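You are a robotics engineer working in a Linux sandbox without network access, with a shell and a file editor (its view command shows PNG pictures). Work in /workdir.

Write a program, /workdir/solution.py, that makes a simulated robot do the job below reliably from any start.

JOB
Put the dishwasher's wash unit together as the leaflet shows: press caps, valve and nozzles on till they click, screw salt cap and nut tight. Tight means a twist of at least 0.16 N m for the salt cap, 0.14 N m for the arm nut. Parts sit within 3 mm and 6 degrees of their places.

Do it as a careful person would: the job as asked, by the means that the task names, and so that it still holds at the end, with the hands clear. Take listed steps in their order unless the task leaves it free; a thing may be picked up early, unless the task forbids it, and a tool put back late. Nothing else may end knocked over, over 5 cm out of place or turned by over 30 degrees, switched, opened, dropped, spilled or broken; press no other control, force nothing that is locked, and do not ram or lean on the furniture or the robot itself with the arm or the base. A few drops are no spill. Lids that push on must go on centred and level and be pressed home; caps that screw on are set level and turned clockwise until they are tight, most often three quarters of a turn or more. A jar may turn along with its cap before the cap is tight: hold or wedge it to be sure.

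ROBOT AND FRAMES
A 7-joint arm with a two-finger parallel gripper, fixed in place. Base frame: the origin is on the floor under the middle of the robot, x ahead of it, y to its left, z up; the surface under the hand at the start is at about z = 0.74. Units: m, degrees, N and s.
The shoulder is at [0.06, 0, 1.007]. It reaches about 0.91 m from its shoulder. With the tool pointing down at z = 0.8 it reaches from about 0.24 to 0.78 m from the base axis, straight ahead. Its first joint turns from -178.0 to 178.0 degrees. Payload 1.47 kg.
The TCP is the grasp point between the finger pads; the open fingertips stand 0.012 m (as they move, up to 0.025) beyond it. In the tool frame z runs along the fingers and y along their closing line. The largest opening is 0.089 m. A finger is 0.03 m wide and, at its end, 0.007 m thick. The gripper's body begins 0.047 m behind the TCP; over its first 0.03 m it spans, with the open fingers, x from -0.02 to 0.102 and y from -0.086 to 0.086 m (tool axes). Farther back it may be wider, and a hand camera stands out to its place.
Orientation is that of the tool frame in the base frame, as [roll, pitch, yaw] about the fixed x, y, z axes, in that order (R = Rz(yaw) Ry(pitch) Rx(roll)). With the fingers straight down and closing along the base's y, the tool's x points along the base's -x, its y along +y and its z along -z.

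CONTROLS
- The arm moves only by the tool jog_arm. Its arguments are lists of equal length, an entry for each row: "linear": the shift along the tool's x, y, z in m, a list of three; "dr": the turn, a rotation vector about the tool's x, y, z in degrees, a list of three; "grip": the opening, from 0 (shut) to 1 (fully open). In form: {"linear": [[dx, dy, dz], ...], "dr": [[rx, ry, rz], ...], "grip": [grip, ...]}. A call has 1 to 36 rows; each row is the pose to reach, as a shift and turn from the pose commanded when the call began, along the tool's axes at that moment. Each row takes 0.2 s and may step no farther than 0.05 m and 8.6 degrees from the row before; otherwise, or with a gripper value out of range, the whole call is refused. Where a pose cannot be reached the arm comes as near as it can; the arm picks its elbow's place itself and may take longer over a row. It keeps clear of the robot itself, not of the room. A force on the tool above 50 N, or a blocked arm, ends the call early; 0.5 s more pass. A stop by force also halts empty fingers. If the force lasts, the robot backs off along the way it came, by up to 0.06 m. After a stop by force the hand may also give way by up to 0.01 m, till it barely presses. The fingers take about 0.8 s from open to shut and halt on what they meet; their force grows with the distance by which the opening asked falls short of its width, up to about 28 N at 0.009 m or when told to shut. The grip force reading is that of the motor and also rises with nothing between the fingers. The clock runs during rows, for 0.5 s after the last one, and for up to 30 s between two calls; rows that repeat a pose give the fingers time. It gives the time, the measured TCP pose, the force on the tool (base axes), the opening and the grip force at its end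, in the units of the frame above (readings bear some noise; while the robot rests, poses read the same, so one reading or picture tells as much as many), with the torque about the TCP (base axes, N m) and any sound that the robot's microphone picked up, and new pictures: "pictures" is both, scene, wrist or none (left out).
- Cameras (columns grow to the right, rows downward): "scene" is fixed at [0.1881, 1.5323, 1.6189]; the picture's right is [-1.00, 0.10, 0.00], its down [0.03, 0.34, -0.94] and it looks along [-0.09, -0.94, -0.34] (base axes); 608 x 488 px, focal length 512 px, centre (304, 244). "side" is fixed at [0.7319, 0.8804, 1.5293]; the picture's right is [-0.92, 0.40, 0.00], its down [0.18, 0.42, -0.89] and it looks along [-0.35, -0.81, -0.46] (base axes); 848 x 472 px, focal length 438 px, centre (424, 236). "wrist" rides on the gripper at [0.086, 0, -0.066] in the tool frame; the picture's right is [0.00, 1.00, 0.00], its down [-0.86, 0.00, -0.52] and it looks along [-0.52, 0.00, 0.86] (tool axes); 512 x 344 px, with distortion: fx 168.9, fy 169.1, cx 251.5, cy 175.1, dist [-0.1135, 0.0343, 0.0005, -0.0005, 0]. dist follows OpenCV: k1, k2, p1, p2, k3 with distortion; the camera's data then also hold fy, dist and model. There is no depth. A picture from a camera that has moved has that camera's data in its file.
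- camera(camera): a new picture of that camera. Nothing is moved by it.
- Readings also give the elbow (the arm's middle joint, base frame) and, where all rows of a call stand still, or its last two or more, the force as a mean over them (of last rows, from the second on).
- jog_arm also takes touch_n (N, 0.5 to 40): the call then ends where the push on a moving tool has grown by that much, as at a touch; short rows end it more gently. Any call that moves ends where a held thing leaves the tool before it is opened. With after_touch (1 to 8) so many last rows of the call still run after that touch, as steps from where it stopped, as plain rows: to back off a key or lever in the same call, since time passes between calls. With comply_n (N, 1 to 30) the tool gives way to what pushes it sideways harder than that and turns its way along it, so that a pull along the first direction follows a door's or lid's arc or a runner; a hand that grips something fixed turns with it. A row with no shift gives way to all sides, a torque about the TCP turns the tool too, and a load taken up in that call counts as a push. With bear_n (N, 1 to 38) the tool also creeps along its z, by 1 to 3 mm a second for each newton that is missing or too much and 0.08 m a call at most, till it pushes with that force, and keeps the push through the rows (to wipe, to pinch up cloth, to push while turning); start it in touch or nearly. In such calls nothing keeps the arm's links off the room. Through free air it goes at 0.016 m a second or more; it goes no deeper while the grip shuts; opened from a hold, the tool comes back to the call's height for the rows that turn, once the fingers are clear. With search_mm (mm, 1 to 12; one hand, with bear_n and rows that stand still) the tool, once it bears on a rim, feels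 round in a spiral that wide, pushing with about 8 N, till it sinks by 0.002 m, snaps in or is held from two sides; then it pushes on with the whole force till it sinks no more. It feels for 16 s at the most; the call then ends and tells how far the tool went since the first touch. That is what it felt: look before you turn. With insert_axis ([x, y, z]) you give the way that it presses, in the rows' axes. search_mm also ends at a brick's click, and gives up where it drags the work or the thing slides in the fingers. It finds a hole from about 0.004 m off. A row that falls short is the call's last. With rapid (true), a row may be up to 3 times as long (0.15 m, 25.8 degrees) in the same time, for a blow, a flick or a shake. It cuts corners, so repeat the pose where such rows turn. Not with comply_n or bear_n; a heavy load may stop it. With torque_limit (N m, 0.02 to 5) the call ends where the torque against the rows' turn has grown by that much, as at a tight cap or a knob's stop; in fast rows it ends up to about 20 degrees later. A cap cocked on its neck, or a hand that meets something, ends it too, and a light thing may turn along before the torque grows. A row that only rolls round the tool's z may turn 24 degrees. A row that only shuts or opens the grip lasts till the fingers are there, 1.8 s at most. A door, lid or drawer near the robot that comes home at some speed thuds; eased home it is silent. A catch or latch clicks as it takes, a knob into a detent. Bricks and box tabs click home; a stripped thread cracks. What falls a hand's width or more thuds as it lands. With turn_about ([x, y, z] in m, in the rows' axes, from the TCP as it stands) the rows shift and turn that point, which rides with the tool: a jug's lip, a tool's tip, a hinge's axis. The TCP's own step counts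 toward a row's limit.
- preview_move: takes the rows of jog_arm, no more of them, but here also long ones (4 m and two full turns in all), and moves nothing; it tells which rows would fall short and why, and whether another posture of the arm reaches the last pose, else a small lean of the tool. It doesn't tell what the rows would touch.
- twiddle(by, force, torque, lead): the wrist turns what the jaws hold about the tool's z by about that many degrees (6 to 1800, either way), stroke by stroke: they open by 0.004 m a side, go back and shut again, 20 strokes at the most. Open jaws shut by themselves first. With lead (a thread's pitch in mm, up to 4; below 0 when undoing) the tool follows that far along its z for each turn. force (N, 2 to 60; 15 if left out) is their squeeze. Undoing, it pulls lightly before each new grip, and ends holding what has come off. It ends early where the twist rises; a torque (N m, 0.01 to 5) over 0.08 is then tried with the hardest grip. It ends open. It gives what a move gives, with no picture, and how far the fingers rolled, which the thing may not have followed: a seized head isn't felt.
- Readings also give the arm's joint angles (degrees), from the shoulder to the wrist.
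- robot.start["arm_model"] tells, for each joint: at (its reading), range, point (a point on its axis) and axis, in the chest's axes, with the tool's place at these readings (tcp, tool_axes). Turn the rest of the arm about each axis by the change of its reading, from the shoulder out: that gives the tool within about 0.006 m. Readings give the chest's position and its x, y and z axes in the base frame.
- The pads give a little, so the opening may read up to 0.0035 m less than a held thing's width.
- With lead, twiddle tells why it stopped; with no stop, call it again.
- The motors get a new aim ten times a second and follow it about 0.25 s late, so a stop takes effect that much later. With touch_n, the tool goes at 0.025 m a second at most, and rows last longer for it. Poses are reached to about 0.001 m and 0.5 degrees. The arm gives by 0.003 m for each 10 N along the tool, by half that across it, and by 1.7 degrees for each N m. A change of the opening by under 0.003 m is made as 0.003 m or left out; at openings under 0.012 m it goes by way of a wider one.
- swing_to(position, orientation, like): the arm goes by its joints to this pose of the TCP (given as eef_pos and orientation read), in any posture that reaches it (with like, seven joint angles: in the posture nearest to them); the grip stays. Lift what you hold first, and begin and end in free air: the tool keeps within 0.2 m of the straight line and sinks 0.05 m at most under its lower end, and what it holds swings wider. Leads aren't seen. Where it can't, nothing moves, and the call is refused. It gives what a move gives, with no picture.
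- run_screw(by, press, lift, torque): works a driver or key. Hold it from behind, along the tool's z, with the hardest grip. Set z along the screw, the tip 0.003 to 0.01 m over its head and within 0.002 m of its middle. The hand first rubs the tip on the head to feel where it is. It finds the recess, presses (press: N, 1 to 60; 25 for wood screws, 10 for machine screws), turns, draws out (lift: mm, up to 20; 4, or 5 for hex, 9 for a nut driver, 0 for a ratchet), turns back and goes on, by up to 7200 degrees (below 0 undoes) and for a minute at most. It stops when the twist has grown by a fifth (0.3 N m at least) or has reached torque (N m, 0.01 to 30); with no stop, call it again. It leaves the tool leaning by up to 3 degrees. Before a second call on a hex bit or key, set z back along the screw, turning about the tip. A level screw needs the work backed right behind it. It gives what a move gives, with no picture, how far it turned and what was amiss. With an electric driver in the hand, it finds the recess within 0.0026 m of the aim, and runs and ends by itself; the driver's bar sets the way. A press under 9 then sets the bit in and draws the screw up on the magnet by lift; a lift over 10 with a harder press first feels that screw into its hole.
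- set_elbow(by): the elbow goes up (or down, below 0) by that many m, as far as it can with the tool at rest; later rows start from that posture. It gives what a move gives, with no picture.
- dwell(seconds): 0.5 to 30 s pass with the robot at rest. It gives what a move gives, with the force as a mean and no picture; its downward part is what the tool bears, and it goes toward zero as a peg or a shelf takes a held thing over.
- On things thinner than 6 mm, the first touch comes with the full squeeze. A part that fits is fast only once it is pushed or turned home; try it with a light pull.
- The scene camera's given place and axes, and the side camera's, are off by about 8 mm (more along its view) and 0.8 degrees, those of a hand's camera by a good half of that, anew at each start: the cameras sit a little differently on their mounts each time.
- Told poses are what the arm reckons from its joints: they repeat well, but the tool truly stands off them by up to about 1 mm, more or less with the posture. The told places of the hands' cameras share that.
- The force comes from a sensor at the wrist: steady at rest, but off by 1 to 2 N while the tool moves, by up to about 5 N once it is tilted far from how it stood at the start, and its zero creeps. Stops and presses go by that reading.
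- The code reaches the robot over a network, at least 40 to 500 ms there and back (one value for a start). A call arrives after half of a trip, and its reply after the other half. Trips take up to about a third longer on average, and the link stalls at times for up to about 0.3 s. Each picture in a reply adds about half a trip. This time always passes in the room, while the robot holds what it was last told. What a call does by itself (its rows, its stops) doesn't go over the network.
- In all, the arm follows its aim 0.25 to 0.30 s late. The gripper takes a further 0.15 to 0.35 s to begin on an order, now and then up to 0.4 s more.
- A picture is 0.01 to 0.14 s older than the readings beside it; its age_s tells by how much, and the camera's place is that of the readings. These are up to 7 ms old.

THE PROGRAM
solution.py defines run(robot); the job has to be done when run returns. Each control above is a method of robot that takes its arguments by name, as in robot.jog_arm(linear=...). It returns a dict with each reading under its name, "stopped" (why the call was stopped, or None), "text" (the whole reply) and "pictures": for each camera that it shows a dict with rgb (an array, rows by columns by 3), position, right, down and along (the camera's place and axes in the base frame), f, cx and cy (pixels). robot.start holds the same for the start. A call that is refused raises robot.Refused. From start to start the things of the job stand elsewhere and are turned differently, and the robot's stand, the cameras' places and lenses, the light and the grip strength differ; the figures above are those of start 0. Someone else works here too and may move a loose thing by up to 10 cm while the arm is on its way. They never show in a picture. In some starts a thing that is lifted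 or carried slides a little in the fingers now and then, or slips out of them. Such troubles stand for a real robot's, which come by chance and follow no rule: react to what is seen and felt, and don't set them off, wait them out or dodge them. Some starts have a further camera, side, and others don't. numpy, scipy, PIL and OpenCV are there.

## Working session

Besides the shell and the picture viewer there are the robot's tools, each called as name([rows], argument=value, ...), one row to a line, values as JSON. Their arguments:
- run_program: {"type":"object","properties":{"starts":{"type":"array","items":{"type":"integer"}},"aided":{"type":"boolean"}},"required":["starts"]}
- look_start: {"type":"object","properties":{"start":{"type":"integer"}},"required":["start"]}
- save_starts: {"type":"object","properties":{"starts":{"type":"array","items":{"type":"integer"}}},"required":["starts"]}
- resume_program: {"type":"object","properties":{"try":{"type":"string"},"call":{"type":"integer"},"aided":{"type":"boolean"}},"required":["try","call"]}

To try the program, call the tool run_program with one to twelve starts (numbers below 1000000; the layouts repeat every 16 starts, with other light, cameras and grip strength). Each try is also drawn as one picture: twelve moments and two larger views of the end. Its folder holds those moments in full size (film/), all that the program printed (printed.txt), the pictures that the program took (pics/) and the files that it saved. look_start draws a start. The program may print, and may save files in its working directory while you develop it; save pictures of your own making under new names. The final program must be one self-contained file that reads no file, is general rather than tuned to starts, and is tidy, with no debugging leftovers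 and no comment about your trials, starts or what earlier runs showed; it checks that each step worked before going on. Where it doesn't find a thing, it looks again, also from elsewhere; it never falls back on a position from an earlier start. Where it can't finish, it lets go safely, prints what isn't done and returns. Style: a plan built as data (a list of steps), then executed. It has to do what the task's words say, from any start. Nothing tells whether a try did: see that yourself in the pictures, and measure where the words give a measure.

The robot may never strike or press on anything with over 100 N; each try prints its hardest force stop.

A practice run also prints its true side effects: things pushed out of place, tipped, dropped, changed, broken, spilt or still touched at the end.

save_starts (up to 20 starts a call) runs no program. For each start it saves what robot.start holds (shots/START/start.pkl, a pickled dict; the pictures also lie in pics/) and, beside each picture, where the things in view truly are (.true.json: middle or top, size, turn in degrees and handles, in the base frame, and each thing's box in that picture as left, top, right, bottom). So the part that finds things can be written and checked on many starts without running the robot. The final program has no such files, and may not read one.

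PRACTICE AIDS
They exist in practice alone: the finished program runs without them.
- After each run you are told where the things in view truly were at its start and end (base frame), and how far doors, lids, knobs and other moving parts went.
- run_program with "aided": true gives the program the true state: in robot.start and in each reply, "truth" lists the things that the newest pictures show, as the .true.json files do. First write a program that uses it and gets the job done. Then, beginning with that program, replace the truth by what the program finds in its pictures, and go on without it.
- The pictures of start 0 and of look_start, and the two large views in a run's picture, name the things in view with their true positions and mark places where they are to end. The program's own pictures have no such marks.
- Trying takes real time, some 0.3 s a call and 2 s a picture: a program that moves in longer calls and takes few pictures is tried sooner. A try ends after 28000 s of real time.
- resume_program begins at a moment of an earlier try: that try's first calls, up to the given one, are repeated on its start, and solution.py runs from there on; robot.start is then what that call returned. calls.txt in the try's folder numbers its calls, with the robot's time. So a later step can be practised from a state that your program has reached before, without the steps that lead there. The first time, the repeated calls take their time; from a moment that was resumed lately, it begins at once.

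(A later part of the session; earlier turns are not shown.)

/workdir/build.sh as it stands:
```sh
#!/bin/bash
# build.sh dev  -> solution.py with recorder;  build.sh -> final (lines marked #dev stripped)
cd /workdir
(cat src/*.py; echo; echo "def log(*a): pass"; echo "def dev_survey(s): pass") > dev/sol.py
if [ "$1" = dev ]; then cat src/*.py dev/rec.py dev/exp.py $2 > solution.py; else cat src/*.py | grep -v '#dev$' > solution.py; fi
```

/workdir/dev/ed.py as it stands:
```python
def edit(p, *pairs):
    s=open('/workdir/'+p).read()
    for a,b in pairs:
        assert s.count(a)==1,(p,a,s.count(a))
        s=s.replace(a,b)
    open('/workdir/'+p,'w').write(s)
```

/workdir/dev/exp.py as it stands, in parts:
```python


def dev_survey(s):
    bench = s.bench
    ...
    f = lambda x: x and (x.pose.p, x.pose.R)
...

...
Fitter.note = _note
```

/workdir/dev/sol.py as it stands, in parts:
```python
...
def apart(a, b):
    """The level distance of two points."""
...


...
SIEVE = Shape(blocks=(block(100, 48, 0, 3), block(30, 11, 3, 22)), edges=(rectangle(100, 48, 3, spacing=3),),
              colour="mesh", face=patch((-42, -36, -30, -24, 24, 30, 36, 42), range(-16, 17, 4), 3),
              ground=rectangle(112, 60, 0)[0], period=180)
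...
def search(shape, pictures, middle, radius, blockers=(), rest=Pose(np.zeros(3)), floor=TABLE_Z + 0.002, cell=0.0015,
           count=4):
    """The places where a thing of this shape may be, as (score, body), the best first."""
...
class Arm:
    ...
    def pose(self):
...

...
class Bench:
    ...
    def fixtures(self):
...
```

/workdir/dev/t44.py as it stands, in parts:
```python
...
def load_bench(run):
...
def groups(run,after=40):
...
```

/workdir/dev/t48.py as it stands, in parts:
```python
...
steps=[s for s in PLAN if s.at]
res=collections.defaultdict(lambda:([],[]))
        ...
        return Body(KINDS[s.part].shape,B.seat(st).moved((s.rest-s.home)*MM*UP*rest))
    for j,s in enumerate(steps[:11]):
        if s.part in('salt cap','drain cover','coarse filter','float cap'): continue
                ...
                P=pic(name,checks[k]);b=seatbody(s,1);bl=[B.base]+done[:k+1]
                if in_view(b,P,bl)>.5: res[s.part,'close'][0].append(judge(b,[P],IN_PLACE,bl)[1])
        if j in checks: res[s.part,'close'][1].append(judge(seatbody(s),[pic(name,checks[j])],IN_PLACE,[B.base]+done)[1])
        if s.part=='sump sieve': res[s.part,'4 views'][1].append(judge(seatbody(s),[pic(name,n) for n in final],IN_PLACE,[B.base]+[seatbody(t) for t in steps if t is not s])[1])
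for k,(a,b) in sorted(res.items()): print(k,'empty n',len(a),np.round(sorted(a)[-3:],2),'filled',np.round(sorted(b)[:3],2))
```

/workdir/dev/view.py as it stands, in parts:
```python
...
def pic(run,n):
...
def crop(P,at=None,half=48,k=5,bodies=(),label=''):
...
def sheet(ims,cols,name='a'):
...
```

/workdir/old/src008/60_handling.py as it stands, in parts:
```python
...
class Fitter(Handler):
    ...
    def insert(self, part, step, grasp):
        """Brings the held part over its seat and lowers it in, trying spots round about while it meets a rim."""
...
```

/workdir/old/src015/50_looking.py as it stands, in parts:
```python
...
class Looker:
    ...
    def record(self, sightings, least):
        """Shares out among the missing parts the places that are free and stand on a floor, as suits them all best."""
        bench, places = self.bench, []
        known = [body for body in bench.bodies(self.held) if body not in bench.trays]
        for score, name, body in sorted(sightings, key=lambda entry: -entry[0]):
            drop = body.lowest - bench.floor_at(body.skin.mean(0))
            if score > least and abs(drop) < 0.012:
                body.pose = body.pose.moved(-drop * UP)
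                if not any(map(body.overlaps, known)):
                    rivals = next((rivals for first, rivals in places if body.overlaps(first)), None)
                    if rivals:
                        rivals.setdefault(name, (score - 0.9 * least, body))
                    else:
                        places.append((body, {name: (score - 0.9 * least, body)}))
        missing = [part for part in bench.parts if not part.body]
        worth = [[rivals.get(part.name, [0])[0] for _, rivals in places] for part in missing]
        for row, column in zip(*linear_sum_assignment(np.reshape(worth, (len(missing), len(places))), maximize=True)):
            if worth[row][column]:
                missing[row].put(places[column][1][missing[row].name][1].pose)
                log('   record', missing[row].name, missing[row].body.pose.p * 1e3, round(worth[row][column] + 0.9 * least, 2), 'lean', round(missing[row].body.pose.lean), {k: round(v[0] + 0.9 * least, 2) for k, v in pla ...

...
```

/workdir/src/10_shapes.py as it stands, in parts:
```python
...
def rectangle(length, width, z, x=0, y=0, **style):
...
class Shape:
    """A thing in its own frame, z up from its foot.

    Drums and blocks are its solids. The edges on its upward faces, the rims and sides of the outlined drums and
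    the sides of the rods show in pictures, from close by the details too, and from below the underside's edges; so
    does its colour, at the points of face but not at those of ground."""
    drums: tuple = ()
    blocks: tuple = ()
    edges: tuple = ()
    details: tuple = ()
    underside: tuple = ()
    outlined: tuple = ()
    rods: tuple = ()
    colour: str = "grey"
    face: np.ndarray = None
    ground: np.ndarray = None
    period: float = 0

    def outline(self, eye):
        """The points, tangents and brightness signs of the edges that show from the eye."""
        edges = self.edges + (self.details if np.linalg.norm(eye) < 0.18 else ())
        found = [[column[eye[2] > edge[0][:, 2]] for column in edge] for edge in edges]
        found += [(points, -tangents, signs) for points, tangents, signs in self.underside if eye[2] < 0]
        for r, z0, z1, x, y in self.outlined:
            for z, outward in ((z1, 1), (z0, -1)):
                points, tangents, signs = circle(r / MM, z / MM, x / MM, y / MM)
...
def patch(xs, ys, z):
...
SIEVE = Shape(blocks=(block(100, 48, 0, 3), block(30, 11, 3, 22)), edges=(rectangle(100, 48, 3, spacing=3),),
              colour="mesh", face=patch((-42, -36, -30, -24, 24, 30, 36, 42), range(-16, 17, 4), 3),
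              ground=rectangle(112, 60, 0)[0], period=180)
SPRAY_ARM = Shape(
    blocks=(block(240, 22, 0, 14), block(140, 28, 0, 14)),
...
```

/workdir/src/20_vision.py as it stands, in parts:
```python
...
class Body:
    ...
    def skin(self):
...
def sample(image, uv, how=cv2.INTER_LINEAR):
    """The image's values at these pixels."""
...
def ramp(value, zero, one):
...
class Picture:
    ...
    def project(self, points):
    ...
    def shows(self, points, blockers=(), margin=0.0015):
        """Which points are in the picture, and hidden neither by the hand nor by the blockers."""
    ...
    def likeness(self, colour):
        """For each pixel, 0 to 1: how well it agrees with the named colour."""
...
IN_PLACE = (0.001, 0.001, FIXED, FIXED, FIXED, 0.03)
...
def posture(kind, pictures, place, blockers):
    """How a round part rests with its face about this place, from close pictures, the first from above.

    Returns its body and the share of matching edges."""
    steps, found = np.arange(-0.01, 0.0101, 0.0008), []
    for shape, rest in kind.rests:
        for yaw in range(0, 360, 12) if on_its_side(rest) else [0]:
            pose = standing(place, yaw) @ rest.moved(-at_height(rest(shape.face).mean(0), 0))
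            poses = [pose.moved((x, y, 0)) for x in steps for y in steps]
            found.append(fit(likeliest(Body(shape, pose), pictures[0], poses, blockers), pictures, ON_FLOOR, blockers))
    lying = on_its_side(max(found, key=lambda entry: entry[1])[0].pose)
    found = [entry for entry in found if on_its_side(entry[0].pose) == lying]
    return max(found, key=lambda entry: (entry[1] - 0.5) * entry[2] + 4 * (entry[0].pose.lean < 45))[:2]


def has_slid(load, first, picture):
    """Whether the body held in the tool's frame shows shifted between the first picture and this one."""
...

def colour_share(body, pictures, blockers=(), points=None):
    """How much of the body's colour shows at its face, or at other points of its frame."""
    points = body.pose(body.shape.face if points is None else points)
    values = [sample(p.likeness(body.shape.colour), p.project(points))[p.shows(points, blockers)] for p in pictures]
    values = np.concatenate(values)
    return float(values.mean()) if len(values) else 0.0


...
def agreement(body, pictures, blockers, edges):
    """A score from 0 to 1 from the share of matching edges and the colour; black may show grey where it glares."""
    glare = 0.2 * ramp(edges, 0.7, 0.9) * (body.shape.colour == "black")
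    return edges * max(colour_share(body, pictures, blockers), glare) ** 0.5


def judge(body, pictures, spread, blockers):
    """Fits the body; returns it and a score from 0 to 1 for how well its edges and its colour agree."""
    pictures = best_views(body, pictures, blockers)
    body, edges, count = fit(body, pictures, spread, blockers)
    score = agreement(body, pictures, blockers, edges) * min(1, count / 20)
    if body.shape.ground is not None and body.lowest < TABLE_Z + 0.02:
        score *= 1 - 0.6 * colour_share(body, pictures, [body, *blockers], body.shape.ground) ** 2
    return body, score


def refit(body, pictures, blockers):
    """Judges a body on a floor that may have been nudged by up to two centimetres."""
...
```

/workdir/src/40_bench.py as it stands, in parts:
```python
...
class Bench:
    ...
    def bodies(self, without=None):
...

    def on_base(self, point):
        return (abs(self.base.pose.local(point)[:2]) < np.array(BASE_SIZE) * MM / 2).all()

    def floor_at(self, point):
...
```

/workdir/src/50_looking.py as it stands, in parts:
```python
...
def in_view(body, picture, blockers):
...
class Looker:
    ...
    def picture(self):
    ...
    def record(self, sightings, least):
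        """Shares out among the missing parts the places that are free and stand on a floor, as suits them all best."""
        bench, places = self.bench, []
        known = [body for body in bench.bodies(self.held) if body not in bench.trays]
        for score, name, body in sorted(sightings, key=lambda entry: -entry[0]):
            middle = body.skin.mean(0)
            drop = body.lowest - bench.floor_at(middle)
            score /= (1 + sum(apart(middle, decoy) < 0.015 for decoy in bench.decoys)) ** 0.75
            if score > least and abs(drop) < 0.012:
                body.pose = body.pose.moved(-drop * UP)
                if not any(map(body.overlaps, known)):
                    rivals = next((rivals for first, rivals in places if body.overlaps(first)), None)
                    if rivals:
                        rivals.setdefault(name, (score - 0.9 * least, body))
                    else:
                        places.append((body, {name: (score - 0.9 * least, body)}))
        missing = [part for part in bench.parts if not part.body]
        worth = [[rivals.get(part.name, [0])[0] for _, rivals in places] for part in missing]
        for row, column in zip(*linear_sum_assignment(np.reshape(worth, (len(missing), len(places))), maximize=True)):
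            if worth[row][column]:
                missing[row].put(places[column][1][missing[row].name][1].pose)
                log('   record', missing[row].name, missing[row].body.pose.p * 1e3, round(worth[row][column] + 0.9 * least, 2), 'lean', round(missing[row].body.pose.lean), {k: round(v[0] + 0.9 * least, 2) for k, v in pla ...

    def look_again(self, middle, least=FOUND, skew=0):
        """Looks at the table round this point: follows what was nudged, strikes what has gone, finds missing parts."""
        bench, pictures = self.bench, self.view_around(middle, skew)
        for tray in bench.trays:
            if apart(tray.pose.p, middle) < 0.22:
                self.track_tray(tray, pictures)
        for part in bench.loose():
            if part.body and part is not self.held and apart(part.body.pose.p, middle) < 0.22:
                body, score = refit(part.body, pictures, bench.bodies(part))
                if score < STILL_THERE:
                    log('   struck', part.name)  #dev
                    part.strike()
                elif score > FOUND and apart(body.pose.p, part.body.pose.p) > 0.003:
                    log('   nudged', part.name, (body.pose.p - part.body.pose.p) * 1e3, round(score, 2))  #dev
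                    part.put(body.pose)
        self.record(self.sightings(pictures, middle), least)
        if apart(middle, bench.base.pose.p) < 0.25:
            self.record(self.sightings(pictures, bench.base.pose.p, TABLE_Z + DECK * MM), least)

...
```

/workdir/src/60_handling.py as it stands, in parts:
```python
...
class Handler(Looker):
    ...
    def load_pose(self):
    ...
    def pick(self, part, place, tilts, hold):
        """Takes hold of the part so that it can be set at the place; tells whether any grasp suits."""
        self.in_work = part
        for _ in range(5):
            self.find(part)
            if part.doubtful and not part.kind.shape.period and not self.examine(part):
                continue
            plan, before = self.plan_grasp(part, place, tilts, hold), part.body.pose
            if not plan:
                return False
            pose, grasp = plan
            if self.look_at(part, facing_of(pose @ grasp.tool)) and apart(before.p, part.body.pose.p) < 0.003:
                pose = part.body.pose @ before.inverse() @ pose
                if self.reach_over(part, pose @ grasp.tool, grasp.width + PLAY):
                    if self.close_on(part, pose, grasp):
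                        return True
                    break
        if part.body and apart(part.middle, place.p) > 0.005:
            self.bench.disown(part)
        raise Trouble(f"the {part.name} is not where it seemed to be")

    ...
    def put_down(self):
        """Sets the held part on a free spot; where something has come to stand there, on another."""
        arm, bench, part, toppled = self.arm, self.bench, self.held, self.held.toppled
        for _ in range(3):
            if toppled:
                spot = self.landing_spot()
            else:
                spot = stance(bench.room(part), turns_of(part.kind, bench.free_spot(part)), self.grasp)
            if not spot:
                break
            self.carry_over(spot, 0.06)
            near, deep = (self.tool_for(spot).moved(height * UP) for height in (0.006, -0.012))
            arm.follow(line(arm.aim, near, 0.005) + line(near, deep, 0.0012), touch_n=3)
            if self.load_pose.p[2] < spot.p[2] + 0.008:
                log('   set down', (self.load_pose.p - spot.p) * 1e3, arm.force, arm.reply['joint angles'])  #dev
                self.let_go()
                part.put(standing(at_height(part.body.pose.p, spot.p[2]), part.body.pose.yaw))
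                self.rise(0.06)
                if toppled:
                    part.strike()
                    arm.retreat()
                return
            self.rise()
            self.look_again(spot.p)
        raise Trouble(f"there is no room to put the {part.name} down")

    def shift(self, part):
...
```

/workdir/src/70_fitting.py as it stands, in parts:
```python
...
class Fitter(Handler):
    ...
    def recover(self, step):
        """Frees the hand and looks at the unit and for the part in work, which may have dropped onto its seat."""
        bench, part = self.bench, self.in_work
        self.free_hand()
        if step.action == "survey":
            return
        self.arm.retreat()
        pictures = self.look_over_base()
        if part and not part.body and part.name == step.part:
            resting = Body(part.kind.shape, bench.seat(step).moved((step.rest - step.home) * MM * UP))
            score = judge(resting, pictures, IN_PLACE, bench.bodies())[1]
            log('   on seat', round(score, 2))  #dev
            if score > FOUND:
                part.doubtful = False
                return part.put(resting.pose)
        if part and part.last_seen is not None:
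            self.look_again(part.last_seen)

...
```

```bash
cd /workdir && python3 - <<'E'
import sys; sys.path.insert(0,'dev')
from ed import edit
edit('src/10_shapes.py',
('''    does its colour, at the points of face but not at those of ground."""''',
 '''    does its colour, at the points of face but not at those of ground. Its border is no brighter than its face."""'''),
('''    ground: np.ndarray = None
''','''    ground: np.ndarray = None
    border: np.ndarray = None
'''),
('''              colour="mesh", face=patch((-42, -36, -30, -24, 24, 30, 36, 42), range(-16, 17, 4), 3),
              ground=rectangle(112, 60, 0)[0], period=180)
''','''              colour="mesh", face=patch((*range(-40, -24, 3), *range(25, 41, 3)), range(-14, 15, 2), 3),
              ground=rectangle(112, 60, 0)[0], border=rectangle(94, 42, 3, spacing=2)[0], period=180)
'''))
edit('src/20_vision.py',
('''def colour_share(body, pictures, blockers=(), points=None):
    """How much of the body's colour shows at its face, or at other points of its frame."""
    points = body.pose(body.shape.face if points is None else points)
    values = [sample(p.likeness(body.shape.colour), p.project(points))[p.shows(points, blockers)] for p in pictures]
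    values = np.concatenate(values)
    return float(values.mean()) if len(values) else 0.0
''','''def mean_at(points, pictures, blockers, colour=None):
    """The mean likeness to the colour, or else the mean brightness, at those of the points that show."""
    values = np.concatenate([sample(p.likeness(colour) if colour else p.image, p.project(points))
                             [p.shows(points, blockers)] for p in pictures])
    return float(values.mean()) if len(values) else 0.0
'''),
('''    """A score from 0 to 1 from the share of matching edges and the colour; black may show grey where it glares."""
    glare = 0.2 * ramp(edges, 0.7, 0.9) * (body.shape.colour == "black")
    return edges * max(colour_share(body, pictures, blockers), glare) ** 0.5
''','''    """A score from 0 to 1 from the share of matching edges and the colour.

    Black may show grey where it glares. The sieve's empty recess looks like the sieve but for its bright border."""
    shape, face = body.shape, body.pose(body.shape.face)
    glare = 0.2 * ramp(edges, 0.7, 0.9) * (shape.colour == "black")
    score = edges * max(mean_at(face, pictures, blockers, shape.colour), glare) ** 0.5
    if shape.border is not None:
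        inside, border = (mean_at(points, pictures, blockers) + 8 for points in (face, body.pose(shape.border)))
        score *= ramp(inside / border, 0.7, 0.82)
    return score
'''),
('''        score *= 1 - 0.6 * colour_share(body, pictures, [body, *blockers], body.shape.ground) ** 2
''','''        score *= 1 - 0.6 * mean_at(body.pose(body.shape.ground), pictures, [body, *blockers], body.shape.colour) ** 2
'''),
('''    steps, found = np.arange(-0.01, 0.0101, 0.0008), []''','''    steps, found = np.arange(-0.016, 0.0161, 0.001), []'''))
edit('src/40_bench.py',
('''    def on_base(self, point):
''','''    def trust(self, body):
        """The weight of a sighting, which falls with each decoy at its place."""
        return (1 + sum(apart(body.skin.mean(0), decoy) < 0.015 for decoy in self.decoys)) ** -0.75

    def on_base(self, point):
'''))
edit('src/50_looking.py',
('''            middle = body.skin.mean(0)
            drop = body.lowest - bench.floor_at(middle)
            score /= (1 + sum(apart(middle, decoy) < 0.015 for decoy in bench.decoys)) ** 0.75
''','''            drop = body.lowest - bench.floor_at(body.skin.mean(0))
            score *= bench.trust(body)
'''),
('''            if part.body and part is not self.held and apart(part.body.pose.p, middle) < 0.22:
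                body, score = refit(part.body, pictures, bench.bodies(part))
''','''            near = part.body and part is not self.held and apart(part.body.pose.p, middle) < 0.22
            if near and any(in_view(part.body, picture, bench.bodies(part)) > 0.6 for picture in pictures):
                body, score = refit(part.body, pictures, bench.bodies(part))
'''))
edit('src/60_handling.py',
('''        if part.body and apart(part.middle, place.p) > 0.005:
''','''        if part.body:
'''),
('''        """Sets the held part on a free spot; where something has come to stand there, on another."""
        arm, bench, part, toppled = self.arm, self.bench, self.held, self.held.toppled
''','''        """Sets the held part on a free spot. If it lands early, it has slid, or something has come to stand there."""
        arm, bench, part, toppled, looked_at = self.arm, self.bench, self.held, self.held.toppled, []
'''),
('''            if self.load_pose.p[2] < spot.p[2] + 0.008:
''','''            if (self.load_pose.p[2] < spot.p[2] + 0.008 or any(apart(spot.p, place) < 0.01 for place in looked_at)
                    or has_slid(self.load, self.as_gripped, self.picture())):
'''),
('''            self.look_again(spot.p)
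''','''            self.look_again(spot.p)
            looked_at.append(spot.p)
'''))
edit('src/70_fitting.py',
('''            score = judge(resting, pictures, IN_PLACE, bench.bodies())[1]
''','''            score = judge(resting, pictures, IN_PLACE, bench.bodies())[1] * bench.trust(resting)
'''))
E
grep -n colour_share src/* dev/*.py | grep -v '^dev/sol\|^dev/t[0-9]\|lib0' ; ./build.sh dev; cd dev; timeout 560 python3 t48.py | grep -i 'sieve\|salt cap\|tower'
```

```text
('feed tower', '4 views') empty n 11 [0.05 0.07 0.07] filled []
('feed tower', 'close') empty n 7 [0.11 0.14 0.22] filled [0.63 0.75 0.77]
('salt cap', 'close') empty n 21 [0.13 0.13 0.14] filled [0.73 0.74 0.75]
('sump sieve', '4 views') empty n 11 [0. 0. 0.] filled [0.89 0.9  0.91]
('sump sieve', 'close') empty n 16 [0.   0.   0.78] filled [0.82 0.86 0.88]
```

```bash
cd /workdir/dev && python3 - <<'E'
s=open('t48.py').read()
s=s.replace("                if in_view(b,P,bl)>.5: res[s.part,'close'][0].append(judge(b,[P],IN_PLACE,bl)[1])",
"""                if s.part=='sump sieve' and in_view(b,P,bl)>.5:
                    bb,sc=judge(b,[P],IN_PLACE,bl);f,o=bb.pose(SIEVE.face),bb.pose(SIEVE.border)
                    print(name,checks[k],round(sc,2),P.shows(f,bl).mean().round(2),P.shows(o,bl).mean().round(2),round(mean_at(f,[P],bl)),round(mean_at(o,[P],bl)))
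                    if sc>.3: sheet([crop(P,b.pose.p,half=70,k=4,bodies=[bb])],1)""")
s=s.replace("for j,s in enumerate(steps[:11]):","for j,s in enumerate(steps[:0]):").replace("        if j in checks: res","        if 0: res").replace("if s.part=='sump sieve': res","if 0: res")
open('t51.py','w').write(s)
E
timeout 560 python3 t51.py
```

```text
017_start64 198 0.0 1.0 1.0 48 100
017_start64 228 0.0 0.95 0.73 59 98
017_start67 207 0.0 1.0 0.96 42 73
017_start67 237 0.0 1.0 1.0 41 95
017_start69 173 0.0 1.0 1.0 41 89
017_start69 204 0.0 1.0 1.0 54 109
017_start72 176 0.0 0.95 0.76 77 150
017_start72 191 0.0 0.83 0.73 59 125
017_start72 251 0.0 0.92 0.81 74 119
017_start73 232 0.0 1.0 0.75 57 118
017_start73 247 0.0 0.83 0.76 47 100
017_start73 274 0.0 0.8 0.78 64 104
017_start75 179 0.0 1.0 0.88 55 110
017_start75 194 0.0 0.89 0.75 49 106
017_start75 220 0.0 0.95 0.87 61 111
017_start77 198 0.78 0.91 0.76 71 84
```

View /workdir/pics/a.png

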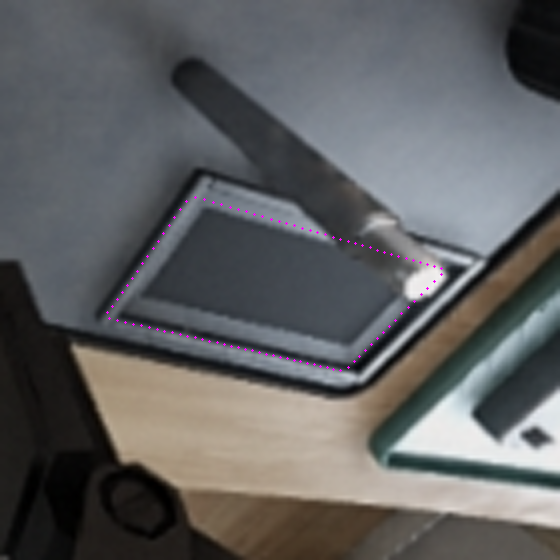

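```bash
cd /workdir; ./build.sh dev && timeout 550 python3 dev/mock.py 14 9 2>&1 | tail -4 | cut -c1-200; grep -v '#dev$' -h src/*.py | awk 'length>120' | wc -l; cd dev; cat > t52.py <<'E'
from t44 import *
for run in sorted(glob.glob('/workdir/runs/017_*'))[:12]:
    name=run.split('/')[-1];B=load_bench(name);s=B.part('sump sieve').body
    g=min(groups(name,0)[:3],key=lambda g:apart(np.mean([pic(name,n).camera.p for n in g],0),s.pose.p))
    ps=[pic(name,n) for n in g];f=search(SIEVE,ps,np.mean([p.camera.p for p in ps],0),.26,B.fixtures())
    print(name,[(round(a,2),round(apart(b.pose.p,s.pose.p)*1e3,1)) for a,b in f[:2]])
E
python3 t52.py
```

```text
   UNREACH press the blue nozzle 0.006527106280446726 0.0
   UNREACH press the blue nozzle 0.006221787764557285 0.0
   orange nozzle gap 5.8 tilt 15 x -6;The wash unit is put together.
  sim 852 calls 379 cpu 21
0
017_start64 [(np.float64(0.79), 1.1), (np.float64(0.51), 309.5)]
017_start65 [(np.float64(0.83), 0.1), (np.float64(0.25), 388.2)]
017_start66 [(np.float64(0.81), 0.8), (np.float64(0.44), 323.8)]
017_start67 [(np.float64(0.8), 0.2), (np.float64(0.45), 334.6)]
017_start68 [(np.float64(0.8), 0.3), (np.float64(0.59), 246.1)]
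017_start69 [(np.float64(0.77), 0.1), (np.float64(0.61), 359.8)]
017_start72 [(np.float64(0.82), 0.2), (np.float64(0.51), 353.1)]
017_start73 [(np.float64(0.82), 1.8), (np.float64(0.45), 343.2)]
017_start75 [(np.float64(0.73), 1.4), (np.float64(0.43), 341.5)]
017_start76 [(np.float64(0.93), 1.5), (np.float64(0.37), 352.4)]
017_start77 [(np.float64(0.78), 0.1), (np.float64(0.46), 334.7)]
017_start78 [(np.float64(0.8), 0.3), (np.float64(0.45), 346.2)]
```

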